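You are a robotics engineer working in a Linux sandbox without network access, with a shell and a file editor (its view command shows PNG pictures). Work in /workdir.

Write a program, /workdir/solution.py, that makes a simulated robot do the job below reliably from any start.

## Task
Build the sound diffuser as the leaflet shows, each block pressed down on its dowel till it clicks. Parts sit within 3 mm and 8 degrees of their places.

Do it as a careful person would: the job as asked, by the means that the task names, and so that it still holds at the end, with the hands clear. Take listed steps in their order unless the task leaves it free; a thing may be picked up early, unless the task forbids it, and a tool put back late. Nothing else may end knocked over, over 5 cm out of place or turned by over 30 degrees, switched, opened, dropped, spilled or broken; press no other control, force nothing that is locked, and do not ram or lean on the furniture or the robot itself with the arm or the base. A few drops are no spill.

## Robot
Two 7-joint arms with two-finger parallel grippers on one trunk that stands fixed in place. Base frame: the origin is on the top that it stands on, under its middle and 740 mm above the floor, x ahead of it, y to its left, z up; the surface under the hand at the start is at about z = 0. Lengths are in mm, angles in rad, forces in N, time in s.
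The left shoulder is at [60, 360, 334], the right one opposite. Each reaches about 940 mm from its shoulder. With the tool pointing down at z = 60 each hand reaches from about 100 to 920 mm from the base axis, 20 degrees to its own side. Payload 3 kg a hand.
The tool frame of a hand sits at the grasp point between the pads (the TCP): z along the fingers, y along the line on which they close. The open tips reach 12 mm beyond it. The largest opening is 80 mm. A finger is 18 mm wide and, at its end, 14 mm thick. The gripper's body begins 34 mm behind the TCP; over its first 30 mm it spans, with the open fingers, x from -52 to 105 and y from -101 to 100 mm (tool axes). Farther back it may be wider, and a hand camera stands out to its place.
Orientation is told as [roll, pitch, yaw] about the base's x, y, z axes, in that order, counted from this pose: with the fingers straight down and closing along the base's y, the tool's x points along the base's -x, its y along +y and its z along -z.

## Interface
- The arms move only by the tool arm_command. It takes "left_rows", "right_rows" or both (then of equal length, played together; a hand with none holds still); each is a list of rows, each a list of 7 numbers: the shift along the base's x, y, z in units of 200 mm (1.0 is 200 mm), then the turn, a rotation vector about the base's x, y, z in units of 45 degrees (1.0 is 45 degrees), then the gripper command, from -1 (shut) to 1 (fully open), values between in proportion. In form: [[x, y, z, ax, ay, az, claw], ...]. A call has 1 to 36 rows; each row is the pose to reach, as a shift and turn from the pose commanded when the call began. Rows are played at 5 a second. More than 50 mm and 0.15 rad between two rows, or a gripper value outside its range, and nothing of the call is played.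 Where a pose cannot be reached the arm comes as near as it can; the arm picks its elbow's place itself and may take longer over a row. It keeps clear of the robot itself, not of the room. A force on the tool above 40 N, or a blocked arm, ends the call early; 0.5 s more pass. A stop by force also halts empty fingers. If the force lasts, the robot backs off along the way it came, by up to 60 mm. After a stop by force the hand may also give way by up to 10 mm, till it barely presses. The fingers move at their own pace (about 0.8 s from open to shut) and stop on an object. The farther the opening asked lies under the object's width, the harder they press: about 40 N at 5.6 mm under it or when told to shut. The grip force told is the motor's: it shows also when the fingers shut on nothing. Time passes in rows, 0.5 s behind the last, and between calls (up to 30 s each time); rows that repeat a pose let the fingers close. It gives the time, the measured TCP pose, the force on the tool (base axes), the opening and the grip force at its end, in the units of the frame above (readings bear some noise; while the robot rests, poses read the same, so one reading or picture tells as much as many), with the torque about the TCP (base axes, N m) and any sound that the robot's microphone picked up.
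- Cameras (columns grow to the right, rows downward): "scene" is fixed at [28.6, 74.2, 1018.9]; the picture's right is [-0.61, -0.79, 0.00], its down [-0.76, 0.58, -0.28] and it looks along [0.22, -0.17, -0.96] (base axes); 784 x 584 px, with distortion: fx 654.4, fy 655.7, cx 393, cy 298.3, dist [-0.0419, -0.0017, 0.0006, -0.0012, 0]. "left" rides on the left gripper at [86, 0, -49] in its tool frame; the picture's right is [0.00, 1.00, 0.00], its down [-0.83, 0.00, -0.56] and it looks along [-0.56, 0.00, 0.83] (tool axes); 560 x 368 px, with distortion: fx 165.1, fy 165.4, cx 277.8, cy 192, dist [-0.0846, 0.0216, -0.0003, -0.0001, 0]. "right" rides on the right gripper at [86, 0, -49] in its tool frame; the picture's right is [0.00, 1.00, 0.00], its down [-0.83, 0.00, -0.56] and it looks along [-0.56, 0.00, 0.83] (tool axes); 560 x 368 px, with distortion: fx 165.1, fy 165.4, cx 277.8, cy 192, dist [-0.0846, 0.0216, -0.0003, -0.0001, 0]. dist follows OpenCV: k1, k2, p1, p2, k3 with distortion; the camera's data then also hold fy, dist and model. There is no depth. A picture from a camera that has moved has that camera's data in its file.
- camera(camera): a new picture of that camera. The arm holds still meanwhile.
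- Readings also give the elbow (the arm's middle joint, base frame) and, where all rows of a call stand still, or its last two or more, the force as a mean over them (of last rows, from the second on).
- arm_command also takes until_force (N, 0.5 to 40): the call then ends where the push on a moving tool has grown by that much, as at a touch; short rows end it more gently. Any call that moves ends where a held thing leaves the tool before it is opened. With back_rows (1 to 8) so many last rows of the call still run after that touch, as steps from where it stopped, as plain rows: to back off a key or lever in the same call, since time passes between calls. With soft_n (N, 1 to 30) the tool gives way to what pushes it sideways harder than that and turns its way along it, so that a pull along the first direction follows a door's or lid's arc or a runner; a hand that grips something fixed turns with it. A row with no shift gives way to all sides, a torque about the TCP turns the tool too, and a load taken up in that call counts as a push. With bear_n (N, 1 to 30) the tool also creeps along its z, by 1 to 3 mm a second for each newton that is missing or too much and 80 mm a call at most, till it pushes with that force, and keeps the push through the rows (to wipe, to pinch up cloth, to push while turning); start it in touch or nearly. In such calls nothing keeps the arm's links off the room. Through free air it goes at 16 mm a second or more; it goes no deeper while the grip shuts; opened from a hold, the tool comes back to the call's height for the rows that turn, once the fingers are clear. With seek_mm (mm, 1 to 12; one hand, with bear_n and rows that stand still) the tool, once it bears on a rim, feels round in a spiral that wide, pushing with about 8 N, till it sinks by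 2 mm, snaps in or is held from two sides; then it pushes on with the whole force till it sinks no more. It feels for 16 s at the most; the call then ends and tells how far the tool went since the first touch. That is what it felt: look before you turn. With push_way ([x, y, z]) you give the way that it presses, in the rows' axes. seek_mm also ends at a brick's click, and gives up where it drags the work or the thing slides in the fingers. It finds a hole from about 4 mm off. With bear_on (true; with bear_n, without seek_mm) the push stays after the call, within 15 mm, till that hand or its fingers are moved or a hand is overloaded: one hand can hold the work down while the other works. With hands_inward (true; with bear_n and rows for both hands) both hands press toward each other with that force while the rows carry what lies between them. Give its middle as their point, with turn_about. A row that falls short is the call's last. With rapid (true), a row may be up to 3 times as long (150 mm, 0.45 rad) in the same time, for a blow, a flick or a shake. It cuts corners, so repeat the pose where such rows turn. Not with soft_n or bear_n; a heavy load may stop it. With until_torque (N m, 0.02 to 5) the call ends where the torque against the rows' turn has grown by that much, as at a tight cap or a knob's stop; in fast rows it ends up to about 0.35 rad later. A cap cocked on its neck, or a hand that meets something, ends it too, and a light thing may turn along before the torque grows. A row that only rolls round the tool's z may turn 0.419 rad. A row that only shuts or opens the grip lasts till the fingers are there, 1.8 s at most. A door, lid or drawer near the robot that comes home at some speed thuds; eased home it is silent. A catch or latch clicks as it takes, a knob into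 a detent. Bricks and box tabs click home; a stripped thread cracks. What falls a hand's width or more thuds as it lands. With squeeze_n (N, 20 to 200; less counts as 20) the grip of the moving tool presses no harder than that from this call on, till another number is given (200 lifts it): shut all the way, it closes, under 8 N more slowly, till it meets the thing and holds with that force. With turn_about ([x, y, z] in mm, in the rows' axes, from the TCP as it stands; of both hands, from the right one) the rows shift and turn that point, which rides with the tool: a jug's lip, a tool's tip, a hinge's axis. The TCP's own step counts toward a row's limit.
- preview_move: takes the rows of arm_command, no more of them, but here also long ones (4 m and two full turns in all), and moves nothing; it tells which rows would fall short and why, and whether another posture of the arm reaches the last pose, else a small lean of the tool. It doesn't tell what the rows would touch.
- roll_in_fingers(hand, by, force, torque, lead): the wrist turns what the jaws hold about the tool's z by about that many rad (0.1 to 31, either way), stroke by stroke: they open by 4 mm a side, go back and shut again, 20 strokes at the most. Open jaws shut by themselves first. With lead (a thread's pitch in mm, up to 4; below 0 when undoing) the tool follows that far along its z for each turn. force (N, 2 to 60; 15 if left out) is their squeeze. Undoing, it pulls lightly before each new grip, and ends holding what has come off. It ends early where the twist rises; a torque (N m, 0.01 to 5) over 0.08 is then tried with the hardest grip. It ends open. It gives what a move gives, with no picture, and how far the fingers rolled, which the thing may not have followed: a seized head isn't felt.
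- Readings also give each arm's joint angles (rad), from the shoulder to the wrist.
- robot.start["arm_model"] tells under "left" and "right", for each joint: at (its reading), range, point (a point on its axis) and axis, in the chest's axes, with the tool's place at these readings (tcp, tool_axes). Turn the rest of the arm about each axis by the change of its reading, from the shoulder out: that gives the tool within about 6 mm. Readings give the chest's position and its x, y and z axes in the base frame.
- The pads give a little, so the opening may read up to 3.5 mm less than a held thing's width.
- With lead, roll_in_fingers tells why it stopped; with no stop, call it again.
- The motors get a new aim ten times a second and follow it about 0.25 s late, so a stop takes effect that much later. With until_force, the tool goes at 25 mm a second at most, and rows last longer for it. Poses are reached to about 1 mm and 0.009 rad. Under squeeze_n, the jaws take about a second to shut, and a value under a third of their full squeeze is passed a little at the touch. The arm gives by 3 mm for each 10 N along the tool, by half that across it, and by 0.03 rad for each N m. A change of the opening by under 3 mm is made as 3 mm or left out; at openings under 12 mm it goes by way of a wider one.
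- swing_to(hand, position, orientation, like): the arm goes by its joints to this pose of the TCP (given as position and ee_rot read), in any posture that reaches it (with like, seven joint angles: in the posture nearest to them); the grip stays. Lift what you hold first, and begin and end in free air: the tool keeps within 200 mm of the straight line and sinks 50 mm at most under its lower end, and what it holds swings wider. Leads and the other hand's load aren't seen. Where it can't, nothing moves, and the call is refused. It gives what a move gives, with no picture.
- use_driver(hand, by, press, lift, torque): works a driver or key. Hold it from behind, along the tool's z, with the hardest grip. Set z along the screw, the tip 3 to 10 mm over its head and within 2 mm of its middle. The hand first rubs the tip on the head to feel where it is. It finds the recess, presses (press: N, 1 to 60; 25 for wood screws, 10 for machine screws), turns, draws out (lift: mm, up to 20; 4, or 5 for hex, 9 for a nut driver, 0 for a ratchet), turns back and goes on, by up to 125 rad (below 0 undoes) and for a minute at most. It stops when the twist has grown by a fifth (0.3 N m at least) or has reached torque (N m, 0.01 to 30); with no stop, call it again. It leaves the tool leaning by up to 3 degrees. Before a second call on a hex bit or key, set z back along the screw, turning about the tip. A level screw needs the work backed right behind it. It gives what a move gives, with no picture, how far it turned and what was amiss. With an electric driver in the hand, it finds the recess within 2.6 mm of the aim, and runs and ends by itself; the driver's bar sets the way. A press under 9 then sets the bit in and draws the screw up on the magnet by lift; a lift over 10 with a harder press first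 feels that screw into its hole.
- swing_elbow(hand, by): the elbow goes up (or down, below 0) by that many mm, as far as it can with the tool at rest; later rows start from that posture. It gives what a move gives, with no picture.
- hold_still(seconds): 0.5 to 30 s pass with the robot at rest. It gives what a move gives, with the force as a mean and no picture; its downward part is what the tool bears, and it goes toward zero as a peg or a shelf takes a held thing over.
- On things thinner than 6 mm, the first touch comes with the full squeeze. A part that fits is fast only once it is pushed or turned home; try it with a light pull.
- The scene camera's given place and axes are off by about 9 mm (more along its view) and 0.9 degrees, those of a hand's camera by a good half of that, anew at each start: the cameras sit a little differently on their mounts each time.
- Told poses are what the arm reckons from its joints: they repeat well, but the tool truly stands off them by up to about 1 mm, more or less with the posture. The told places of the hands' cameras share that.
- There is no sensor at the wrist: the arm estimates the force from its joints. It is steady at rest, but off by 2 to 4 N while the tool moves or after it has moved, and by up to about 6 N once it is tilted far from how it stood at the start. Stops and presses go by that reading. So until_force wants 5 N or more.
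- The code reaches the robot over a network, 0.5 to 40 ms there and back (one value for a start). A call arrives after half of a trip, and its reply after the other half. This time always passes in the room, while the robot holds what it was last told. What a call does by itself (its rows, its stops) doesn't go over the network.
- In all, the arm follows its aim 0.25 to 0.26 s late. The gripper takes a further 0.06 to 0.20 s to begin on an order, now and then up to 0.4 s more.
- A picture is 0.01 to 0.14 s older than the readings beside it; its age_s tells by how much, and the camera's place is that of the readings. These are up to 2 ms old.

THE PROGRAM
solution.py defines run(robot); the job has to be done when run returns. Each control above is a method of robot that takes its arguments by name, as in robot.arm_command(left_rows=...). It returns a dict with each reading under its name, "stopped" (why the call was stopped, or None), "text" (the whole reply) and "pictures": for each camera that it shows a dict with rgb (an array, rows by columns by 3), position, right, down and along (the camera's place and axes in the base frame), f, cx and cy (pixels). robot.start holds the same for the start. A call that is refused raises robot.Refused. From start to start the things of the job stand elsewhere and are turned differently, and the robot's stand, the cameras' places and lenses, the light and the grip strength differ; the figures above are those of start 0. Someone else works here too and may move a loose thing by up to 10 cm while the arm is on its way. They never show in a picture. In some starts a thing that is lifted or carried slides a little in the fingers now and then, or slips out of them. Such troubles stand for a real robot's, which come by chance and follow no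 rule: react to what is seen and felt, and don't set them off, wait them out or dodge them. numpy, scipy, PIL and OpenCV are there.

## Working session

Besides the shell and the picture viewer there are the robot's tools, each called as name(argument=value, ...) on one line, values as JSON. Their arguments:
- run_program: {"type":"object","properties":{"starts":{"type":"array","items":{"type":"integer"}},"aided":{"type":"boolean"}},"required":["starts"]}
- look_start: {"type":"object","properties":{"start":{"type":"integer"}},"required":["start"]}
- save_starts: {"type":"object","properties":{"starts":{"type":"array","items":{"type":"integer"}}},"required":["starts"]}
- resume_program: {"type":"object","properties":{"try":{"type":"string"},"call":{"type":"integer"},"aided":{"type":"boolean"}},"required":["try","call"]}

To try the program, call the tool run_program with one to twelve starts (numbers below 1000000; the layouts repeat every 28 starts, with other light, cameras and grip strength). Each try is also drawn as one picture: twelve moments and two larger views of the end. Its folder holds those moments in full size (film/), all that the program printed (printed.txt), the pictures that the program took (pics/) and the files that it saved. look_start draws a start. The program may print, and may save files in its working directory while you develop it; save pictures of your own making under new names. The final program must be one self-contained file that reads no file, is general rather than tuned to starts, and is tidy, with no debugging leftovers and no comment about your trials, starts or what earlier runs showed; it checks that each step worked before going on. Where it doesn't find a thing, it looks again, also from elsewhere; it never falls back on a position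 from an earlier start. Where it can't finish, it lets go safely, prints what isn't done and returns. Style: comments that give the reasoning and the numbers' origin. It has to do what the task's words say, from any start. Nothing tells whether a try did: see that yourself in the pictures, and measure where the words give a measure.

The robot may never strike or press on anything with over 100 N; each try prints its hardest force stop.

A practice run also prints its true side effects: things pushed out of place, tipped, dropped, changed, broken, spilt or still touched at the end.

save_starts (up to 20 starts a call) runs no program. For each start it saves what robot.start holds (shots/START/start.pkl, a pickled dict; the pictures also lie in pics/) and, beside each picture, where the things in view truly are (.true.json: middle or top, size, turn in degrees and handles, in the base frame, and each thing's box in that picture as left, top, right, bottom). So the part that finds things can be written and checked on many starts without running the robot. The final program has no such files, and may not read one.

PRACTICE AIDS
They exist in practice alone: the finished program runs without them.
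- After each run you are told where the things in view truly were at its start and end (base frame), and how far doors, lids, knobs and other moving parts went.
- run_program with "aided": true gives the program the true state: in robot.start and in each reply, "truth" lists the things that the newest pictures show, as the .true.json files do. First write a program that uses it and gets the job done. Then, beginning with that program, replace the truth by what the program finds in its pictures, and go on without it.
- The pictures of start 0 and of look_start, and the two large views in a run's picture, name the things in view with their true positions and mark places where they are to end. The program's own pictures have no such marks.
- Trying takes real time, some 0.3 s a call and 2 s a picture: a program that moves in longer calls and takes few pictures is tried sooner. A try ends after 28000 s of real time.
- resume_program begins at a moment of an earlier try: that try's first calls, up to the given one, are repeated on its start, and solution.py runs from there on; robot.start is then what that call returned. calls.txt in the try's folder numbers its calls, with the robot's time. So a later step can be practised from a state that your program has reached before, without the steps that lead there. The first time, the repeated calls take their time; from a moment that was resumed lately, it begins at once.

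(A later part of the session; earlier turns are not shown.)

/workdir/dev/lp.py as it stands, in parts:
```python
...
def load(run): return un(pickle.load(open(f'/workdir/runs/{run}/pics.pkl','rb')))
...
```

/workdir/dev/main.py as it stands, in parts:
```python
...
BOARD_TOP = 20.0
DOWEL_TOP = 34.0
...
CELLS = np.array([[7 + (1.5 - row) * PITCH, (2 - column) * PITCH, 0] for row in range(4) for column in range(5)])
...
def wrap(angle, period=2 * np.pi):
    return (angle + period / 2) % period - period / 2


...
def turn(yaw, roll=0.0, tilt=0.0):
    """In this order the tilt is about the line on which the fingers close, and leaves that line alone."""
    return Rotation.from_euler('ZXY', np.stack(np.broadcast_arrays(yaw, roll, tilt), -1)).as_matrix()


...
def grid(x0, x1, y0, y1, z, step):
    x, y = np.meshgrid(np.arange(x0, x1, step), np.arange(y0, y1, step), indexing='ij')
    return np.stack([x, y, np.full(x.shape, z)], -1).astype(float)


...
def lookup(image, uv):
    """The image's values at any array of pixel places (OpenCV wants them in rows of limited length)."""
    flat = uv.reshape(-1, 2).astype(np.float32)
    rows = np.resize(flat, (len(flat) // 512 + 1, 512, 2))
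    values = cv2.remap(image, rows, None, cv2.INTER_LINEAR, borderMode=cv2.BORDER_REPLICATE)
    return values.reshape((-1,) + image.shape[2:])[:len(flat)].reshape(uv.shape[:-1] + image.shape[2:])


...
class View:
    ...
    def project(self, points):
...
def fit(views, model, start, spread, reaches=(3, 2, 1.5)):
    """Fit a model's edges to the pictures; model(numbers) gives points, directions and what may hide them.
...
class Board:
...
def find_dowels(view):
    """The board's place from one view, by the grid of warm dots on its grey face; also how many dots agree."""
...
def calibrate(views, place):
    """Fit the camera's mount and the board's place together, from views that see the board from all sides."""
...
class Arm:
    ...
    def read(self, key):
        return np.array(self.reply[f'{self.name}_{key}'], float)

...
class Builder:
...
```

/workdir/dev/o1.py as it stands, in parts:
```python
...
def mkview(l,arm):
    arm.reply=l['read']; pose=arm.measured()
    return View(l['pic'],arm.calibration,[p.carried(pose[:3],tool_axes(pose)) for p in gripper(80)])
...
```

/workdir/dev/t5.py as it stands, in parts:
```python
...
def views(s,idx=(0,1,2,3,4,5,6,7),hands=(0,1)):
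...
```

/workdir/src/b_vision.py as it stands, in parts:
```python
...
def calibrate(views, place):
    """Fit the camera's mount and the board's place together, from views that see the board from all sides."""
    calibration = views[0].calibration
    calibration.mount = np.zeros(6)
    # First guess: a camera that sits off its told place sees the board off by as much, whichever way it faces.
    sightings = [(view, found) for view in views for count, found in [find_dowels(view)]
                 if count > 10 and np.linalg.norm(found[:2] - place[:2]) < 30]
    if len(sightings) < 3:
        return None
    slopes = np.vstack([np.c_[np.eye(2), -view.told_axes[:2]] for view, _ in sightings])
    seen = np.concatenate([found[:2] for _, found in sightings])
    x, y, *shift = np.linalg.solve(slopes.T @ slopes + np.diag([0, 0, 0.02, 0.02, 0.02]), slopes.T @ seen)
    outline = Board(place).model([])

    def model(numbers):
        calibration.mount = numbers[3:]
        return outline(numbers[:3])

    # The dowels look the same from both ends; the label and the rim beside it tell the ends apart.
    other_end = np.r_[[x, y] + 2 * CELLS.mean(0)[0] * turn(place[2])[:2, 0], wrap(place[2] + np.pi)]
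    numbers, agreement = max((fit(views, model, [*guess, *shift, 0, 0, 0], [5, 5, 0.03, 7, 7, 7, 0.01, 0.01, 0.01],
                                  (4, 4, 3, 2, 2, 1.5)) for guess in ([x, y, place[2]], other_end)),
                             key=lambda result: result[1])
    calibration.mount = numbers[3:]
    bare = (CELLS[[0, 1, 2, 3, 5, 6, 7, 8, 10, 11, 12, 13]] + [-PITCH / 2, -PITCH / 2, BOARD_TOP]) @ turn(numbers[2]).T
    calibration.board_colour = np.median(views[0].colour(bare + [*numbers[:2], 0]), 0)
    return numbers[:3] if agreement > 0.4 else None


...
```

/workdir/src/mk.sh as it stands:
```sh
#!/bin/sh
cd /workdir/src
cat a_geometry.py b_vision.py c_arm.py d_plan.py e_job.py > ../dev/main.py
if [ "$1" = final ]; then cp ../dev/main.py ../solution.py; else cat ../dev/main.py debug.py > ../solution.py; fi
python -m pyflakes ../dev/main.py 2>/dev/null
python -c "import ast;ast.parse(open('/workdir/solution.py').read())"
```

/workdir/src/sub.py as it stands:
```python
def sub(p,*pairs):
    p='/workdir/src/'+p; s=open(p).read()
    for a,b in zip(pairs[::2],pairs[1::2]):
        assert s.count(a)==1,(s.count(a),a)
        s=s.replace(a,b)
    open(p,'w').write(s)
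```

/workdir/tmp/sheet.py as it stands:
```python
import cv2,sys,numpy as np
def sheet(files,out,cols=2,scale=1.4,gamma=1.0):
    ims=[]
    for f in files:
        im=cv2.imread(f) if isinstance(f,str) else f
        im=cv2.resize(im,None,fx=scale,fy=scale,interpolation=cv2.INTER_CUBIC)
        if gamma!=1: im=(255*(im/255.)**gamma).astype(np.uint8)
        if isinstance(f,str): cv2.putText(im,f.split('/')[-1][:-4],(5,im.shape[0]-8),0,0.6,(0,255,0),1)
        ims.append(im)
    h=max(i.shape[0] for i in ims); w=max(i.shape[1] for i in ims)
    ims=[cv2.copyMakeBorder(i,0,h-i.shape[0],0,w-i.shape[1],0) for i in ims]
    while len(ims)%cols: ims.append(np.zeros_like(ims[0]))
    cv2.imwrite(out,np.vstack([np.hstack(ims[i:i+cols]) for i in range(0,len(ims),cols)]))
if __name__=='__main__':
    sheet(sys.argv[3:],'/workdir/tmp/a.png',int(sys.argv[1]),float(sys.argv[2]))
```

View /workdir/tmp/a.png

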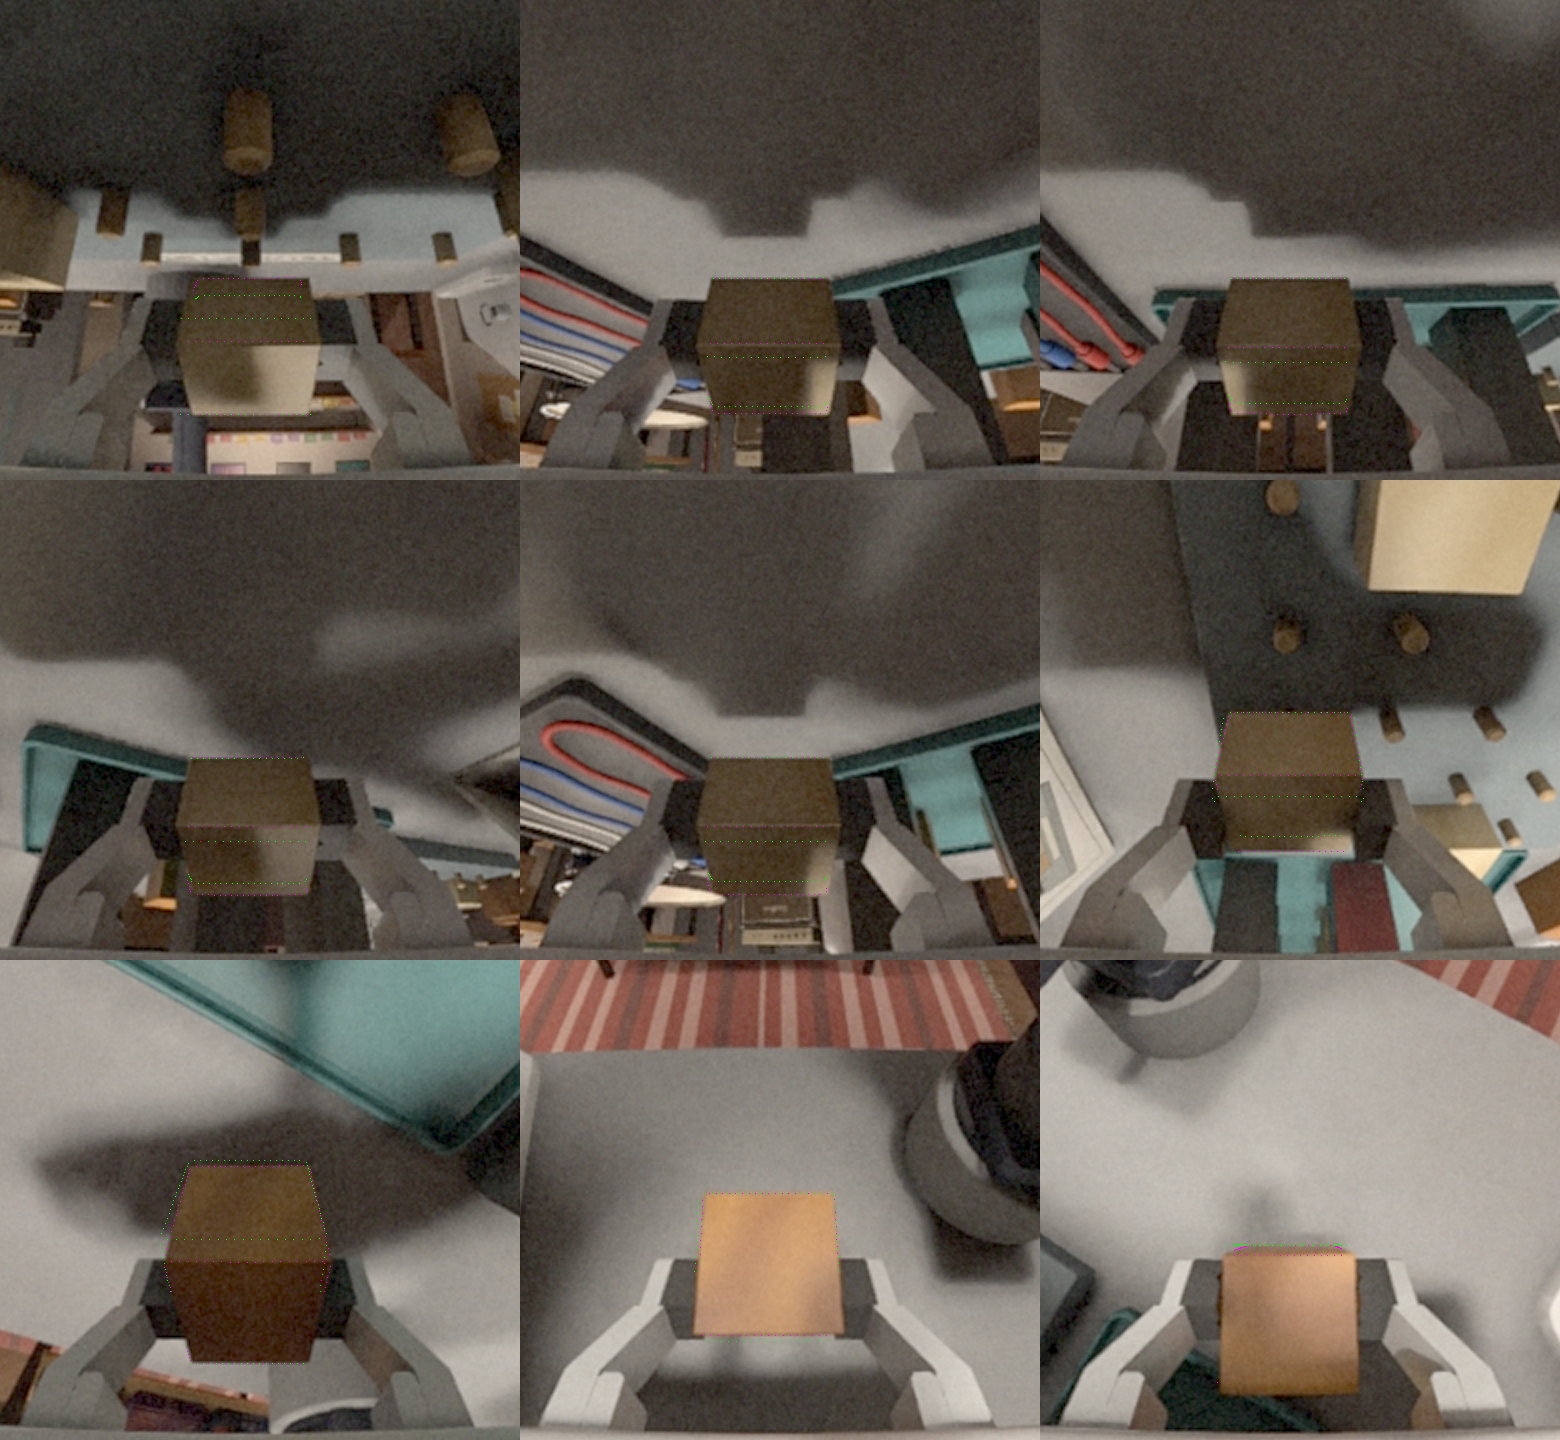

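```bash
cd /workdir/dev; cat o1.py; ls ../runs | grep "^0\(08\|09\|10\)" | tr '\n' ' '; ls ../data ../data/bench | head -50 | tr '\n' ' '
```

```text
import sys,time,pickle,os
os.environ['OMP_NUM_THREADS']=os.environ['OPENBLAS_NUM_THREADS']='1'
from main import *; from data import *
cv2.setNumThreads(1)
np.set_printoptions(precision=1,suppress=True,linewidth=170)
class Fake:
    class Refused(Exception): pass
    start=pickle.load(open('/workdir/shots/0/start.pkl','rb'))
def mkview(l,arm):
    arm.reply=l['read']; pose=arm.measured()
    return View(l['pic'],arm.calibration,[p.carried(pose[:3],tool_axes(pose)) for p in gripper(80)])
def setup(s):
    B=Builder(Fake); L=log(s); views=[]; t=[time.time()]
    for k,arm in enumerate(B.arms):
        own=[mkview(L[8*k+i],arm) for i in range(1,8)]
        count,place=max((find_dowels(v) for v in own[1:4]),key=lambda f:f[0])
        place=calibrate(own[1:],place); views+=own
        arm.reply=L[8*(1-k)+3]['read']; arm.hub=arm.chain(arm.read('joint angles')[None])[3][0,1]
    t.append(time.time())
    B.bench.board=Board(place); lf=read_leaflet(views); t.append(time.time())
    ok=B.suits_dowels(lf[0],views); B.bench.board.design,B.bench.leaflet=lf[0],[lf[1]]
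    full=B.take_stock(views); extra=''
    if not full: 
        views+=[mkview(L[8*k],a) for k,a in enumerate(B.arms)]; full=B.take_stock(views); extra='EXTRA'
    t.append(time.time())
    d=''.join((k or '-')[0] for k in lf[0]); T=full_truth(s); err=[]
    for k,c,y,tl in T:
        e=min([np.linalg.norm(b.centre-c) for b in B.bench.blocks if b.kind==k] or [99]); err.append(e)
    bl=B.bench.blocks
    print(s,d=='hdprhr-hdpprd-rdhphd',ok,full,extra,len(bl),'err %.1f'%max(err),'minscore',*['%.2f'%min([b.score for b in bl if b.kind==k] or [0]) for k in HEIGHT],'sure',np.array([b.sure*(1 if b.axes[2,2]>-.5 else -1) for b in bl if abs(b.axes[2,2])<.5]),'%.1f'%min(b.sure*b.axes[2,2] for b in bl if abs(b.axes[2,2])>.5),len(B.bench.spots),np.diff(t),flush=True)
    return B,views
if __name__=='__main__':
  os.makedirs('../data/bench',exist_ok=True)
  for s in map(int,sys.argv[1:]):
    B,views=setup(s); pickle.dump((B.bench.board,B.bench.leaflet,B.bench.blocks,B.bench.spots,[a.hub for a in B.arms]),open(f'../data/bench/{s}.pkl','wb'))
    v=views[1]; im=cv2.resize(v.rgb,None,fx=2,fy=2)[...,::-1].clip(0,255).astype(np.uint8).copy()
    for b in B.bench.blocks+B.bench.leaflet+[B.bench.board.slab()]:
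        p=b.edges(3)[0]
        for u in v.project(p[v.sees(p,[b])])*2+.5: cv2.circle(im,tuple(u.astype(int).tolist()),0,(0,255,0))
    for u in v.project(B.bench.spots)*2: cv2.circle(im,tuple(u.astype(int).tolist()),2,(255,0,255),-1)
    cv2.imwrite(f'../data/bench/{s}.png',im[50:600,100:1020])
008_start1 008_start12 008_start14 008_start15 008_start18 008_start20 008_start22 008_start25 008_start4 008_start9 009_start0 009_start10 009_start11 009_start2 009_start3 009_start5 009_start6 009_start7 009_start8 010_start13 010_start16 010_start17 010_start19 010_start21 010_start23 010_start24 010_start26 010_start27 ../data: bench cal.pkl cal2_0.pkl cal2_1.pkl cal2_10.pkl cal2_11.pkl cal2_12.pkl cal2_13.pkl cal2_14.pkl cal2_15.pkl cal2_16.pkl cal2_17.pkl cal2_18.pkl cal2_19.pkl cal2_2.pkl cal2_20.pkl cal2_21.pkl cal2_22.pkl cal2_23.pkl cal2_24.pkl cal2_25.pkl cal2_26.pkl cal2_27.pkl cal2_3.pkl cal2_4.pkl cal2_5.pkl cal2_6.pkl cal2_7.pkl cal2_8.pkl cal2_9.pkl col.npy hold.pkl leaf.npy lid0.npy lid14.npy stuck0.pkl stuck3.pkl stuck4.pkl truth.pkl  ../data/bench: 0.pkl 0.png 1.pkl 1.png 10.pkl 10.png 11.pkl 11.png 
```

```bash
cd /workdir/dev; cat > c3.py <<'E'
from o1 import *
from scipy.optimize import least_squares
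import lp
def cal_new(views,place,dbg=False):
    calibration = views[0].calibration
    calibration.mount = np.zeros(6)
    spread=np.array([5, 5, 0.03, 7, 7, 7, 0.01, 0.01, 0.01])
    def dowels(place): return CELLS @ turn(place[2]).T + [*place[:2], (BOARD_TOP+DOWEL_TOP)/2+3]
    marks=[]
    window = grid(-6, 7, -6, 7, 0, 1.0).reshape(-1, 3)[:, :2]
    for view in views:
        count,found=find_dowels(view)
        if count>10 and np.linalg.norm(found[:2]-place[:2])<30:
            uv = view.project(dowels([*found[:2],place[2]]))[:, None] + window
            colour = lookup(view.rgb, uv) + 8
            warm = np.log(colour[..., 0] / colour[..., 2])
            warm = np.maximum(warm - (warm.max(1) + np.median(warm, 1))[:, None] / 2, 1e-6)[..., None]
            marks.append((view,(warm*uv).sum(1)/warm.sum(1)))
    def misses(x):
        calibration.mount=x[3:]*spread[3:]
        return np.r_[np.ravel([v.project(dowels(place+x[:3]*spread[:3]))-uv for v,uv in marks]),x/2]
    x=least_squares(misses,np.zeros(9),loss='soft_l1',f_scale=.7).x*spread; x[:3]+=place
    outline = Board(place).model([])
    def model(numbers):
        calibration.mount = numbers[3:]
        return outline(numbers[:3])
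    other_end = np.r_[x[:2] + 2 * CELLS.mean(0)[0] * turn(x[2])[:2, 0], wrap(x[2] + np.pi)]
    R=[fit(views, model, [*guess, *x[3:]], spread,(3, 2, 2, 1.5)) for guess in (x[:3], other_end)]
    n,a=max(R,key=lambda r:r[1]); return x,n,a,min(r[1] for r in R)
import main
def cal_old(views,place):
    out=[];_f=main.fit
    def f(*a,**k): r=_f(*a,**k); out.append(r); return r
    main.fit=f; calibrate(views,place); main.fit=_f
    return max(out,key=lambda r:r[1])
sets=[]
for s in sys.argv[1:]:
    if '_' in s:
        P=lp.load(s); owns=[[lp.view(p) for p in P[7*k:7*k+7]] for k in (0,1)]
        for o in owns:
            for v in o: v.calibration=o[0].calibration
    else:
        B=Builder(Fake); L=log(int(s)); owns=[[mkview(L[8*k+i],arm) for i in range(1,8)] for k,arm in enumerate(B.arms)]
    for own in owns:
        own[0].calibration.mount=np.zeros(6)
        count,place=max((find_dowels(v) for v in own[1:4]),key=lambda f:f[0])
        t=time.time(); x,n,a,a2=cal_new(own[1:],place); t=time.time()-t; o,ao=cal_old(own[1:],place); S=[1,1,57.3,1,1,1,1e3,1e3,1e3]
        print(s,'new %.2f (%.2f) old %.2f'%(a,a2,ao),'init-new',((x-n)*S)[3:],'old-new',((o-n)*S)[3:],'%.1fs'%t,flush=True)
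E
(python c3.py 018_start0 018_start5 $(seq 0 11) > ../tmp/c3a.txt 2>&1 & python c3.py 018_start2 018_start17 $(seq 12 27) > ../tmp/c3b.txt 2>&1; wait); cat ../tmp/c3a.txt ../tmp/c3b.txt | tr -s ' '
```

```text
018_start0 new 0.51 (0.40) old 0.51 init-new [-0.67 1.58 -1.83 2.11 2.3 0.99] old-new [ 0.13 -0.11 0. -0.35 -0.62 0.2 ] 2.1s
018_start0 new 0.55 (0.42) old 0.55 init-new [-0.26 2.15 -1.83 4.38 0.73 0.04] old-new [-0.09 0.03 0. 0.13 0.24 0.28] 2.0s
018_start5 new 0.51 (0.39) old 0.51 init-new [-0.11 1.32 -1.92 0.67 -0.19 2.03] old-new [ 0.15 -0.02 0.08 -0.04 -0.56 0.15] 1.8s
018_start5 new 0.51 (0.40) old 0.51 init-new [-0.04 2. -1.4 3.91 -1.34 2.66] old-new [-0.1 0.03 0.02 0.11 -0.03 1.15] 1.6s
0 new 0.51 (0.41) old 0.51 init-new [-0.85 1.89 -2.09 3.19 3.79 -0.2 ] old-new [ 0.23 -0.15 -0.01 -0.46 -0.93 0.14] 1.7s
0 new 0.54 (0.42) old 0.55 init-new [-0.05 1.7 -1.88 3.1 -0.51 1.36] old-new [-0.16 0.12 0.01 0.42 0.58 0.13] 1.9s
1 new 0.46 (0.35) old 0.46 init-new [-0.39 0.68 -1.15 1.38 1.89 -1.22] old-new [ 0.13 -0.06 -0. -0.17 -0.37 -0.19] 1.8s
1 new 0.48 (0.37) old 0.48 init-new [ 0.19 1.73 -1.82 3.32 -1.04 0.03] old-new [-0.09 -0.11 -0.03 -0.39 0.61 -0.81] 1.9s
2 new 0.47 (0.36) old 0.47 init-new [-0.1 0.6 -1.01 0.91 1.11 -0.76] old-new [-0.11 0.07 0.01 0.21 0.33 0.13] 1.9s
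2 new 0.51 (0.34) old 0.51 init-new [-0.63 4.6 -2.9 13.47 1.55 2.06] old-new [-0.12 -0.11 -0.02 -0.37 0.45 -0.06] 1.9s
3 new 0.52 (0.41) old 0.52 init-new [-0.99 1.4 -1.37 2.77 4.39 -1.13] old-new [ 0.02 -0.06 0.03 -0.12 0.02 -0.22] 1.9s
3 new 0.51 (0.40) old 0.51 init-new [ 0.1 2.54 -2.32 5.49 -1.12 1.06] old-new [-0.05 -0.17 -0.03 -0.63 0.36 -0.63] 1.8s
4 new 0.55 (0.43) old 0.55 init-new [-0.99 2.55 -2.1 5.89 4.44 -0.87] old-new [ 0.04 -0.04 -0.01 -0.16 -0.23 0.13] 1.8s
4 new 0.47 (0.37) old 0.47 init-new [ 0.1 1.47 -1.7 3.09 -1.14 1.06] old-new [ 0. -0.08 -0.03 -0.3 -0.05 -0.01] 1.8s
5 new 0.52 (0.40) old 0.52 init-new [-0.59 1.91 -2.11 2.77 1.9 0.92] old-new [ 0.12 -0.12 0.02 -0.32 -0.55 0.08] 1.9s
5 new 0.51 (0.40) old 0.51 init-new [-0.21 1.59 -1.7 2.4 -0.42 3.26] old-new [-0.04 -0.09 0.04 -0.22 -0.08 0.75] 1.8s
6 new 0.50 (0.40) old 0.50 init-new [-0.43 1.13 -1.53 1.51 0.96 1.84] old-new [ 0.16 -0.08 0.02 -0.21 -0.61 0.01] 1.9s
6 new 0.45 (0.36) old 0.45 init-new [-0.12 0.97 -0.64 2.4 -0.24 0.78] old-new [ 0.04 0.26 0.03 0.93 0.03 -0.6 ] 1.9s
7 new 0.39 (0.33) old 0.39 init-new [-1.09 0.84 -2.99 -2.74 6.8 -3.16] old-new [ 0.25 -0.29 -0.18 -1.26 -1.26 -0.01] 1.8s
7 new 0.55 (0.43) old 0.55 init-new [-0.01 1.99 -2.62 2.69 -0.52 0.85] old-new [ 0.13 -0.03 -0.02 -0.15 -0.43 -0.16] 2.0s
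8 new 0.53 (0.41) old 0.53 init-new [-0.52 1.26 -1.72 1.59 1.7 2.06] old-new [ 0.03 -0.05 0. -0.15 -0.09 -0.07] 1.8s
8 new 0.53 (0.40) old 0.53 init-new [ 0.16 1.02 -0.87 1.9 -1.02 1.01] old-new [ 0.09 -0.09 -0. -0.28 -0.38 0.22] 1.6s
9 new 0.49 (0.39) old 0.49 init-new [-0.78 1.27 -1.79 2.33 2.76 -0.07] old-new [ 0.15 -0.09 -0.02 -0.32 -0.66 0.12] 1.9s
9 new 0.49 (0.38) old 0.49 init-new [ 0.01 1.09 -1.45 1.91 -0.41 0.16] old-new [ 0.01 -0.09 -0.01 -0.31 -0.01 0.06] 2.0s
10 new 0.40 (0.34) old 0.52 init-new [-0.5 0.24 -2.79 -1.62 -0.3 6.94] old-new [ -0.94 -4.49 0.06 -15.6 0.47 8.79] 2.1s
10 new 0.54 (0.42) old 0.54 init-new [ 0.33 1.89 -2.24 3. -1.88 1.26] old-new [ 0.16 -0.06 -0.01 -0.23 -0.5 -0.23] 1.9s
11 new 0.43 (0.34) old 0.43 init-new [-0.48 0.54 -0.82 1.56 2.64 -2.39] old-new [ 0.05 -0.29 -0.06 -1.03 -0.49 0.71] 2.2s
11 new 0.41 (0.35) old 0.41 init-new [-0.51 -0.55 -2.37 -7.26 1.53 0.48] old-new [ 0.64 -0.72 -0.98 -3.01 -1.01 -1.38] 2.2s
018_start2 new 0.47 (0.36) old 0.46 init-new [-0.32 1.18 -0.93 3.14 1.43 0.62] old-new [-0.08 0.05 0.02 0.2 0.24 0.12] 1.8s
018_start2 new 0.51 (0.35) old 0.51 init-new [-0.13 4.41 -3.33 12.31 -1.28 4.68] old-new [-0.1 -0.16 0. -0.66 0.61 -0.43] 2.0s
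018_start17 new 0.52 (0.41) old 0.52 init-new [-0.31 1.6 -1.81 2.75 1.9 -1.3 ] old-new [ 0.05 -0.09 0.01 -0.26 -0.15 -0.08] 1.8s
018_start17 new 0.53 (0.40) old 0.52 init-new [-0.17 0.88 -1.58 0.54 -0.83 3.15] old-new [ 0.04 -0.06 -0.01 -0.2 -0.2 0.09] 1.5s
12 new 0.55 (0.43) old 0.55 init-new [-0.75 1.84 -1.23 3.76 2.8 -0.84] old-new [-0.06 -0.01 0.04 0.03 0.36 -0.34] 2.0s
12 new 0.49 (0.38) old 0.49 init-new [ 0.27 1.59 -1.82 3.13 -2.21 2.38] old-new [ 0.09 -0.02 -0.02 -0.1 -0.07 -0.79] 1.8s
13 new 0.55 (0.42) old 0.55 init-new [-0.82 1.43 -1.68 2.46 3.49 -0.91] old-new [ 0.15 -0.2 -0.01 -0.62 -0.79 0.56] 1.8s
13 new 0.32 (0.27) old 0.35 init-new [ 0.22 -0.62 0.06 -3.28 4.25 -19.31] old-new [-2.61 2.68 0.39 6.81 -4.97 41.27] 1.8s
14 new 0.46 (0.36) old 0.46 init-new [-0.39 1.1 -1.77 1.28 1.36 0.38] old-new [ 0.17 -0.29 -0.09 -1.22 -0.96 0.51] 2.0s
14 new 0.51 (0.40) old 0.51 init-new [-0.28 1.51 -1.88 2.32 -0.61 1.49] old-new [-0.03 0.03 -0. 0.08 0.23 -0.31] 1.9s
15 new 0.49 (0.38) old 0.49 init-new [-0.64 0.75 -1.37 0.36 2.01 1.52] old-new [ 0.03 -0.07 -0.03 -0.3 -0.13 0.08] 1.9s
15 new 0.56 (0.43) old 0.56 init-new [ 0.15 2.87 -2.64 5.49 -1.43 -0.06] old-new [-0.01 -0.14 -0.01 -0.45 0.35 -0.81] 1.8s
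16 new 0.51 (0.40) old 0.51 init-new [-0.4 0.76 -0.99 0.87 1.09 0.93] old-new [-0.02 -0.13 -0.03 -0.47 -0.1 0.29] 1.8s
16 new 0.51 (0.40) old 0.51 init-new [ 0.36 0.54 -0.88 0.77 -1.63 0.96] old-new [ 0.1 0.03 -0. 0.05 -0.46 0.3 ] 1.9s
17 new 0.52 (0.40) old 0.52 init-new [-0.54 1.29 -1.89 1.29 2.13 0.79] old-new [ 0.06 -0.07 0. -0.2 -0.24 -0. ] 2.0s
17 new 0.52 (0.40) old 0.52 init-new [-0.12 1.24 -1.49 2.08 -0.43 1.31] old-new [ 0.01 -0.04 0.01 -0.12 -0.07 0.1 ] 1.9s
18 new 0.53 (0.41) old 0.53 init-new [-0.62 1.71 -2.2 2.23 3.05 0.04] old-new [-0.08 0.03 0.04 0.18 0.44 -0.24] 1.8s
18 new 0.50 (0.39) old 0.50 init-new [ 0.25 1.15 -0.99 1.86 -1.83 2.4 ] old-new [ 0.14 0.02 0.05 0.13 -0.4 -0.19] 1.9s
19 new 0.49 (0.39) old 0.49 init-new [-0.64 1.05 -1.42 1.21 3.52 -2.03] old-new [ 0.11 -0.03 0. -0.08 -0.55 0.37] 1.9s
19 new 0.54 (0.41) old 0.53 init-new [ 0.47 1.57 -1.86 2.84 -2.67 1.44] old-new [ 0.23 -0.03 0.04 -0.05 -1.1 0.73] 1.9s
20 new 0.43 (0.36) old 0.43 init-new [-0.63 1.85 -2.14 2.73 3.5 1.94] old-new [ 2.62 -0.96 0.55 -4.95 -11.76 2.33] 1.8s
20 new 0.52 (0.40) old 0.52 init-new [-0.16 1.45 -1.86 2.54 0.06 0.67] old-new [ 0.07 -0.05 -0.01 -0.17 -0.26 -0.02] 1.7s
21 new 0.54 (0.41) old 0.54 init-new [-0.51 2.09 -2.03 4.1 2.44 -1.1 ] old-new [ 0.09 -0.01 0.03 -0.01 -0.29 -0.18] 1.9s
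21 new 0.41 (0.35) old 0.42 init-new [ 1.39 1.12 -3.36 -2.48 -5.05 -6.57] old-new [ 0.4 0.11 0.02 0.15 -3.13 4.57] 2.0s
22 new 0.54 (0.42) old 0.54 init-new [-0.53 2.05 -1.87 3.93 1.56 0.75] old-new [ 0. -0.03 0. -0.11 -0.12 0.41] 1.7s
22 new 0.46 (0.37) old 0.46 init-new [ 0.06 0.78 -1.4 0.82 0.52 -1.75] old-new [-0.1 -0.16 0.01 -0.52 0.35 0.25] 1.9s
23 new 0.47 (0.37) old 0.47 init-new [-0.48 0.8 -1.24 0.92 1.8 -1.34] old-new [ 0.03 -0.04 0.01 -0.12 -0.12 -0.1 ] 1.9s
23 new 0.54 (0.42) old 0.54 init-new [ 0.26 1.21 -1.61 1.99 -1.87 1.79] old-new [-0.02 -0.01 0.01 0. 0.05 0.11] 1.9s
24 new 0.51 (0.40) old 0.51 init-new [-0.59 1.41 -1.29 2.87 1.68 0.92] old-new [-0.11 0.05 0.02 0.21 0.53 -0.21] 2.2s
24 new 0.55 (0.43) old 0.55 init-new [ 0.16 1.82 -1.66 3.89 -0.33 -0.95] old-new [-0.04 -0.07 0.01 -0.19 -0.02 0.48] 2.0s
25 new 0.42 (0.36) old 0.53 init-new [ 0.13 0.45 -3.58 -4.61 1.4 -3.89] old-new [ 0.2 -5.6 0.58 -21.51 -0.64 -2.21] 2.2s
25 new 0.52 (0.40) old 0.52 init-new [ 0.03 1.41 -1.91 2.35 -0.81 1.22] old-new [-0.11 0.02 -0. 0.07 0.72 -0.9 ] 2.2s
26 new 0.45 (0.36) old 0.45 init-new [-0.07 0.97 0.05 2.61 -0.1 -0.3 ] old-new [-0.02 -0.03 0.04 -0.06 -0.02 0.19] 2.0s
26 new 0.52 (0.40) old 0.52 init-new [-0.18 1.46 -1.55 2.73 0.08 0.9 ] old-new [ 0.18 -0.06 -0.02 -0.24 -0.44 -0.69] 2.3s
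27 new 0.51 (0.40) old 0.51 init-new [-0.98 1.79 -1.55 3.39 3.41 -0.47] old-new [ 0.24 -0.13 0. -0.43 -0.93 -0. ] 2.2s
27 new 0.46 (0.36) old 0.45 init-new [ 0.13 0.84 -1.07 2. -0.81 0.73] old-new [ 0.06 -0.21 -0.04 -0.78 -0.49 0.95] 2.0s
```

```bash
cd /workdir/dev; sed -n '1,/^sets=/p' c3.py > c3l.py; cat > c4.py <<'E'
from c3l import *
ims=[]
for s,k in ((13,1),(7,0),(11,1),(21,1),(20,0),(25,0)):
    B=Builder(Fake); L=log(s); arm=B.arms[k]; own=[mkview(L[8*k+i],arm) for i in range(1,8)]; views=own[1:]
    fd=[find_dowels(v) for v in views]; count,place=max(fd[:3],key=lambda f:f[0]); print(s,k,[('%.0f'%c,*f[:2].astype(int).tolist(),int(f[2]*57.3)) for c,f in fd])
    x,n,a,_=cal_new(views,place); cal=arm.calibration; o=Board(place).model([])
    def model(n): cal.mount=n[3:]; return o(n[:3])
    rng=np.random.default_rng(0); R=[(n,a)]
    for t in range(8):
        w=rng.normal(0,.008,3); st=n+np.r_[0,0,0,-w[1]*270,w[0]*270,rng.normal(0,3),w]
        R.append(fit(views,model,st,[5,5,.03,7,7,7,.01,.01,.01],(4,3,3,2,2,1.5)))
    S=[1,1,57.3,1,1,1,1e3,1e3,1e3]
    print('  ',x*S,'\n  ',n*S,['%.2f'%r[1] for r in R]); n=max(R,key=lambda r:r[1])[0]; print('  ',n*S)
    model(n); print('   per view',['%.2f'%fit([v],o,n[:3],[1e-3,1e-3,1e-5],(1.5,))[1] for v in views],['%.2f'%fit([v],o,[*n[:3],0,0,0],[2,2,.02,2,.01,.01])[1] for v in views])
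E
python c4.py | tr -s ' '
```

```text
13 1 [('18', 254, 26, 0), ('18', 256, 26, 0), ('14', 280, 14, -90), ('17', 256, 32, 0), ('17', 262, 28, 0), ('17', 256, 26, 0)]
 [258.35 25.01 2.78 4.72 2.99 -8.66 -14.02 -0.68 -54.64] 
 [257.96 25.54 1.73 4.5 3.61 -8.72 -10.74 -4.93 -35.33] ['0.32', '0.42', '0.42', '0.42', '0.41', '0.42', '0.42', '0.42', '0.42']
 [257.89 26.2 -0.03 3.18 5.05 -8.23 -5.18 -8.35 -2.53]
 per view ['0.37', '0.44', '0.42', '0.42', '0.41', '0.44'] ['0.37', '0.44', '0.43', '0.43', '0.41', '0.45']
7 0 [('18', 248, -66, -8), ('15', 248, -68, -8), ('11', 240, -56, 84), ('18', 248, -66, -8), ('18', 250, -66, -8), ('18', 244, -64, -8)]
 [247.74 -63.99 -7.65 0.07 4.97 7.22 19.84 0.99 -0.25] 
 [248.1 -63.86 -7.97 1.16 4.13 10.21 22.59 -5.81 2.91] ['0.39', '0.39', '0.49', '0.38', '0.49', '0.49', '0.49', '0.39', '0.39']
 [248.12 -64.21 -7.6 0.22 -0.62 10.59 3.01 -0.25 -0.73]
 per view ['0.49', '0.52', '0.52', '0.49', '0.47', '0.48'] ['0.50', '0.53', '0.53', '0.50', '0.47', '0.50']
11 1 [('18', 234, 30, -6), ('17', 238, 40, -6), ('14', 230, 16, 84), ('18', 244, 40, -6), ('18', 252, 32, -6), ('18', 232, 32, -6)]
 [241.8 29.44 -5.34 -3.4 11.26 5.6 10.12 9. -0.1 ] 
 [241.85 29.72 -5.36 -2.88 11.81 7.97 17.38 7.47 -0.58] ['0.41', '0.45', '0.52', '0.52', '0.52', '0.52', '0.52', '0.42', '0.47']
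 [242.26 29.84 -5.31 -2.63 6.42 8.49 -4.06 6.57 -1.18]
 per view ['0.53', '0.57', '0.53', '0.52', '0.48', '0.51'] ['0.54', '0.57', '0.55', '0.52', '0.49', '0.52']
21 1 [('18', 272, 34, 0), ('18', 274, 38, 0), ('14', 264, 26, -90), ('18', 274, 38, 0), ('18', 278, 36, 0), ('18', 270, 34, 0)]
 [273.59 34.19 0.05 -0.66 6.23 3.35 13.51 6.64 -6.3 ] 
 [273.6 34.3 -0.37 -2.05 5.11 6.71 15.99 11.69 0.28] ['0.41', '0.42', '0.53', '0.53', '0.53', '0.53', '0.53', '0.40', '0.53']
 [273.93 34.38 0.02 0.13 0.67 7.47 -1.48 3.9 -6.95]
 per view ['0.55', '0.57', '0.55', '0.51', '0.50', '0.53'] ['0.55', '0.57', '0.56', '0.51', '0.52', '0.54']
20 0 [('18', 278, -80, -4), ('17', 288, -72, -6), ('11', 276, -54, 84), ('18', 288, -70, -6), ('18', 284, -60, -4), ('18', 278, -76, -6)]
 [277.81 -67.72 -4.5 6.7 9.91 -2.95 30.65 15.26 -3.9 ] 
 [277.94 -67.69 -4.47 7.34 8.06 -0.81 27.92 11.77 -5.84] ['0.43', '0.43', '0.53', '0.43', '0.43', '0.53', '0.51', '0.43', '0.43']
 [278.33 -67.77 -4.93 6. 2.93 0.27 7.64 14.74 3.47]
 per view ['0.51', '0.57', '0.58', '0.52', '0.49', '0.52'] ['0.52', '0.57', '0.61', '0.52', '0.50', '0.54']
25 0 [('18', 260, -62, -4), ('17', 262, -56, -4), ('13', 248, -40, 86), ('18', 260, -56, -4), ('18', 256, -54, -4), ('18', 258, -62, -4)]
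 [256.22 -58. -4.28 2.01 5.65 -4.62 24.19 5.89 1.93] 
 [256.22 -57.87 -4.6 1.88 5.2 -1.04 28.8 4.49 5.83] ['0.42', '0.42', '0.53', '0.41', '0.53', '0.53', '0.53', '0.42', '0.42']
 [256.59 -58.22 -4.39 2. -0.24 -0.43 7.87 4.18 3.63]
 per view ['0.56', '0.58', '0.51', '0.52', '0.51', '0.52'] ['0.57', '0.58', '0.55', '0.53', '0.52', '0.54']
```

```bash
cd /workdir/src; python - <<'E'
from sub import sub
sub('b_vision.py','''    numbers, agreement = max((fit(views, model, [*guess, *shift, 0, 0, 0], [5, 5, 0.03, 7, 7, 7, 0.01, 0.01, 0.01],
                                  (4, 4, 3, 2, 2, 1.5)) for guess in ([x, y, place[2]], other_end)),
                             key=lambda result: result[1])
''','''    # A camera that is turned looks much like one that is shifted, and a fit can stick halfway between the two.
    # So it starts from several turns, each with the shift that makes up for it at a distance of 270 mm.
    turns = 0.007 * np.array([[0, 0, 0], [1, 1, 0], [1, -1, 0], [-1, 1, 0], [-1, -1, 0]])
    numbers, agreement = max((fit(views, model, [*guess, *(shift + np.cross([0, 0, 270], by)), *by],
                                  [5, 5, 0.03, 7, 7, 7, 0.01, 0.01, 0.01], (4, 4, 3, 2, 2, 1.5))
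                              for guess in ([x, y, place[2]], other_end) for by in turns), key=lambda fitted: fitted[1])
''')
E
./mk.sh; cd ../dev; cat > c5.py <<'E'
from c3l import *
for s in sys.argv[1:]:
    if '_' in s:
        P=lp.load(s); owns=[[lp.view(p) for p in P[7*k:7*k+7]] for k in (0,1)]
        for o in owns:
            for v in o: v.calibration=o[0].calibration
    else:
        B=Builder(Fake); L=log(int(s)); owns=[[mkview(L[8*k+i],arm) for i in range(1,8)] for k,arm in enumerate(B.arms)]
    txt=s
    for own in owns:
        own[0].calibration.mount=np.zeros(6)
        count,place=max((find_dowels(v) for v in own[1:4]),key=lambda f:f[0])
        out=[];_f=main.fit
        def f(*a,**k): r=_f(*a,**k); out.append(r); return r
        t=time.time(); main.fit=f; calibrate(own[1:],place); main.fit=_f
        a=np.array([r[1] for r in out]); n=out[a.argmax()][0]; right=a[:5] if a.argmax()<5 else a[5:]
        txt+=' | %.2f n=%d other %.2f %s %.0fs'%(a.max(),(right>a.max()-.015).sum(),(a[5:] if a.argmax()<5 else a[:5]).max(),(n[6:]*1e3).round().astype(int),time.time()-t)
    print(txt,flush=True)
E
(python c5.py 018_start0 018_start5 $(seq 0 13) > ../tmp/c3a.txt 2>&1 & python c5.py 018_start2 018_start17 $(seq 14 27) > ../tmp/c3b.txt 2>&1; wait); cat ../tmp/c3a.txt ../tmp/c3b.txt | tr -s ' '
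```

```text
018_start0 | 0.51 n=5 other 0.40 [ 4 6 -3] 3s | 0.55 n=5 other 0.42 [-8 -6 -8] 3s
018_start5 | 0.51 n=5 other 0.39 [ 4 4 -5] 3s | 0.51 n=5 other 0.40 [ -8 -2 -15] 3s
0 | 0.51 n=5 other 0.41 [ 4 6 -3] 3s | 0.55 n=5 other 0.42 [-8 -6 -7] 3s
1 | 0.46 n=5 other 0.36 [0 3 8] 3s | 0.48 n=5 other 0.37 [ 6 -6 11] 3s
2 | 0.47 n=5 other 0.36 [-7 -7 -2] 3s | 0.51 n=5 other 0.40 [-1 -5 -8] 3s
3 | 0.52 n=5 other 0.41 [ 2 -4 9] 3s | 0.51 n=5 other 0.40 [ 7 -5 8] 3s
4 | 0.55 n=5 other 0.43 [-1 -1 -4] 3s | 0.47 n=5 other 0.37 [ 1 3 -2] 3s
5 | 0.52 n=5 other 0.40 [ 3 3 -3] 3s | 0.51 n=5 other 0.40 [-3 -5 -8] 3s
6 | 0.50 n=5 other 0.40 [-1 7 -1] 3s | 0.45 n=4 other 0.36 [-17 0 4] 3s
7 | 0.49 n=2 other 0.38 [ 2 -1 0] 3s | 0.55 n=5 other 0.43 [3 7 4] 3s
8 | 0.53 n=5 other 0.41 [ 4 -1 5] 3s | 0.53 n=5 other 0.36 [ 7 5 -2] 4s
9 | 0.49 n=5 other 0.39 [ 2 7 -1] 3s | 0.49 n=5 other 0.38 [ 4 1 -2] 4s
10 | 0.52 n=5 other 0.39 [ 0 6 -12] 4s | 0.54 n=5 other 0.42 [ 4 12 6] 4s
11 | 0.43 n=5 other 0.34 [15 -2 -2] 3s | 0.41 n=5 other 0.34 [14 8 -2] 4s
12 | 0.55 n=5 other 0.38 [ 2 -8 7] 4s | 0.49 n=5 other 0.39 [-3 8 13] 4s
13 | 0.55 n=5 other 0.42 [11 4 -5] 4s | 0.37 n=1 other 0.23 [ -4 -10 3] 4s
018_start2 | 0.47 n=5 other 0.36 [-6 -6 -5] 3s | 0.51 n=3 other 0.40 [-1 -5 -6] 3s
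018_start17 | 0.52 n=5 other 0.41 [ 5 -2 4] 2s | 0.53 n=5 other 0.40 [ 4 4 -1] 3s
14 | 0.46 n=5 other 0.36 [22 5 -3] 3s | 0.51 n=5 other 0.40 [-3 0 1] 3s
15 | 0.49 n=5 other 0.38 [10 -4 -4] 3s | 0.56 n=5 other 0.43 [ 4 -1 12] 2s
16 | 0.51 n=5 other 0.19 [ 11 -2 -11] 3s | 0.51 n=5 other 0.40 [-3 10 -3] 3s
17 | 0.52 n=5 other 0.40 [ 4 -1 4] 3s | 0.52 n=5 other 0.40 [ 1 1 -1] 3s
18 | 0.53 n=5 other 0.41 [ -5 -11 7] 3s | 0.50 n=5 other 0.39 [-4 10 2] 3s
19 | 0.49 n=5 other 0.39 [-4 1 -3] 3s | 0.54 n=5 other 0.41 [ 3 13 -8] 3s
20 | 0.53 n=1 other 0.41 [ 7 14 4] 3s | 0.52 n=5 other 0.40 [ 0 4 -1] 3s
21 | 0.54 n=5 other 0.41 [-4 3 7] 3s | 0.53 n=1 other 0.35 [-2 4 -7] 3s
22 | 0.54 n=5 other 0.42 [ 0 1 -8] 3s | 0.46 n=5 other 0.37 [16 0 -7] 3s
23 | 0.47 n=5 other 0.37 [1 1 2] 3s | 0.54 n=5 other 0.42 [-5 0 -5] 3s
24 | 0.51 n=5 other 0.40 [-2 -8 4] 3s | 0.55 n=5 other 0.43 [-1 -2 -5] 4s
25 | 0.53 n=5 other 0.42 [8 4 3] 4s | 0.52 n=5 other 0.40 [-4 -5 7] 4s
26 | 0.45 n=5 other 0.18 [-3 0 -6] 4s | 0.52 n=5 other 0.40 [ 0 11 9] 3s
27 | 0.51 n=5 other 0.40 [5 6 5] 4s | 0.46 n=5 other 0.36 [ 7 6 -7] 4s
```

```bash
cd /workdir/src; python - <<'E'
import re
s=open('b_vision.py').read()
a=s.index("    # The dowels look the same from both ends;"); b=s.index("    calibration.mount = numbers[3:]\n    bare")
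s=s[:a]+'''    def best(guesses, reaches):
        spread = [5, 5, 0.03, 7, 7, 7, 0.01, 0.01, 0.01]
        return max((fit(views, model, guess, spread, reaches) for guess in guesses), key=lambda fitted: fitted[1])

    numbers = np.r_[x, y, place[2], shift, 0, 0, 0]
    for _ in range(2):
        # The dowels look the same from both ends; the label and the rim beside it tell the ends apart.
        other_end = numbers + np.r_[2 * CELLS.mean(0)[0] * turn(numbers[2])[:2, 0], np.pi, np.zeros(6)]
        numbers, _ = best([numbers, other_end], (4, 3, 2, 1.5))
        # A camera that is turned looks much like one that is shifted, and a fit can stick between the two. So it
        # starts again from several turns, each with the shift that makes up for it at a distance of 270 mm.
        turns = grid(-0.01, 0.011, -0.01, 0.011, 0, 0.01).reshape(-1, 3) - numbers[6:]
        numbers, agreement = best([numbers + np.r_[0, 0, 0, np.cross([0, 0, 270], by), by]
                                   for by in [np.zeros(3), *turns]], (2, 2, 1.5, 1.5))
    numbers[2] = wrap(numbers[2])
'''+s[b:]
open('b_vision.py','w').write(s)
E
./mk.sh; cd ../dev; python - <<'E'
s=open('c5.py').read()
a=s.index("        a=np.array"); b=s.index("    print(txt")
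s=s[:a]+'''        a=np.array([r[1] for r in out]); n=out[a.argmax()][0]
        txt+=' | %.2f %.2f %.2f n=%d %s %.0fs'%(a[:2].max(),a[2:12].max(),a.max(),(a[2:12]>a.max()-.015).sum(),(n[6:]*1e3).round().astype(int),time.time()-t)
'''+s[b:]
open('c5.py','w').write(s)
E
(python c5.py 018_start0 018_start5 $(seq 0 13) > ../tmp/c3a.txt 2>&1 & python c5.py 018_start2 018_start17 $(seq 14 27) > ../tmp/c3b.txt 2>&1; wait); cat ../tmp/c3a.txt ../tmp/c3b.txt | tr -s ' '
```

```text
018_start0 | 0.51 0.51 0.51 n=10 [ 3 5 -3] 3s | 0.55 0.55 0.55 n=10 [-7 -6 -8] 4s
018_start5 | 0.51 0.51 0.51 n=10 [ 3 2 -4] 3s | 0.51 0.51 0.51 n=10 [ -8 -1 -16] 4s
0 | 0.51 0.51 0.51 n=10 [ 4 6 -3] 4s | 0.54 0.55 0.55 n=10 [-6 -5 -7] 4s
1 | 0.46 0.46 0.46 n=10 [0 2 8] 3s | 0.48 0.48 0.48 n=10 [ 6 -6 11] 3s
2 | 0.47 0.47 0.47 n=10 [-7 -7 -2] 3s | 0.51 0.51 0.51 n=10 [-1 -6 -8] 4s
3 | 0.52 0.52 0.52 n=10 [ 2 -4 9] 4s | 0.51 0.51 0.51 n=10 [ 7 -5 9] 4s
4 | 0.55 0.55 0.55 n=10 [-1 -1 -4] 4s | 0.47 0.47 0.47 n=10 [ 1 3 -2] 3s
5 | 0.52 0.52 0.52 n=10 [ 2 3 -3] 4s | 0.51 0.52 0.52 n=10 [-3 -4 -9] 4s
6 | 0.50 0.50 0.50 n=10 [ 0 7 -1] 3s | 0.45 0.45 0.45 n=10 [-18 0 4] 3s
7 | 0.37 0.49 0.49 n=9 [ 2 -1 -1] 4s | 0.55 0.55 0.55 n=10 [2 7 4] 4s
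8 | 0.53 0.53 0.53 n=10 [ 4 -3 5] 4s | 0.52 0.53 0.53 n=10 [ 7 5 -2] 4s
9 | 0.49 0.49 0.49 n=10 [ 2 7 -1] 3s | 0.49 0.49 0.49 n=10 [ 4 2 -2] 4s
10 | 0.48 0.52 0.52 n=10 [ 0 6 -12] 4s | 0.54 0.54 0.54 n=10 [ 3 13 6] 4s
11 | 0.43 0.43 0.43 n=10 [16 -2 -2] 4s | 0.34 0.41 0.52 n=0 [-4 6 -1] 4s
12 | 0.48 0.55 0.55 n=10 [ 2 -9 8] 4s | 0.49 0.49 0.49 n=10 [-3 8 13] 4s
13 | 0.55 0.55 0.55 n=10 [11 4 -5] 4s | 0.32 0.32 0.42 n=0 [ -4 -10 -1] 4s
018_start2 | 0.47 0.47 0.47 n=10 [-7 -6 -5] 4s | 0.51 0.51 0.51 n=10 [ 0 -6 -6] 4s
018_start17 | 0.52 0.52 0.52 n=10 [ 5 -2 4] 4s | 0.53 0.53 0.53 n=10 [ 4 3 -1] 4s
14 | 0.46 0.47 0.47 n=10 [22 6 -3] 4s | 0.51 0.51 0.51 n=10 [-3 0 1] 4s
15 | 0.49 0.49 0.49 n=10 [10 -3 -4] 3s | 0.56 0.56 0.56 n=10 [ 5 -1 12] 3s
16 | 0.27 0.51 0.51 n=10 [ 11 -2 -11] 3s | 0.51 0.51 0.51 n=10 [-3 10 -4] 4s
17 | 0.52 0.52 0.52 n=10 [ 4 -1 3] 4s | 0.52 0.52 0.52 n=10 [ 1 1 -1] 4s
18 | 0.53 0.53 0.53 n=10 [ -5 -11 7] 4s | 0.50 0.50 0.50 n=10 [-4 10 2] 3s
19 | 0.49 0.49 0.49 n=10 [-4 0 -3] 4s | 0.53 0.54 0.54 n=10 [ 3 14 -9] 4s
20 | 0.43 0.53 0.53 n=8 [ 7 14 3] 4s | 0.52 0.52 0.52 n=10 [-1 5 -1] 4s
21 | 0.54 0.54 0.54 n=10 [-4 4 6] 4s | 0.42 0.53 0.53 n=9 [-1 4 -7] 4s
22 | 0.54 0.54 0.54 n=10 [-1 1 -8] 4s | 0.46 0.46 0.46 n=10 [16 0 -7] 4s
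23 | 0.47 0.47 0.47 n=10 [1 1 2] 4s | 0.54 0.54 0.54 n=10 [-5 0 -5] 4s
24 | 0.51 0.51 0.51 n=10 [-2 -8 4] 4s | 0.55 0.55 0.55 n=10 [-2 -3 -5] 3s
25 | 0.53 0.54 0.54 n=10 [8 5 3] 4s | 0.52 0.52 0.52 n=10 [-3 -4 7] 4s
26 | 0.45 0.45 0.45 n=10 [-2 1 -6] 4s | 0.52 0.52 0.52 n=10 [ 1 12 9] 3s
27 | 0.51 0.51 0.51 n=10 [5 6 5] 4s | 0.46 0.46 0.46 n=10 [ 7 7 -7] 4s
```

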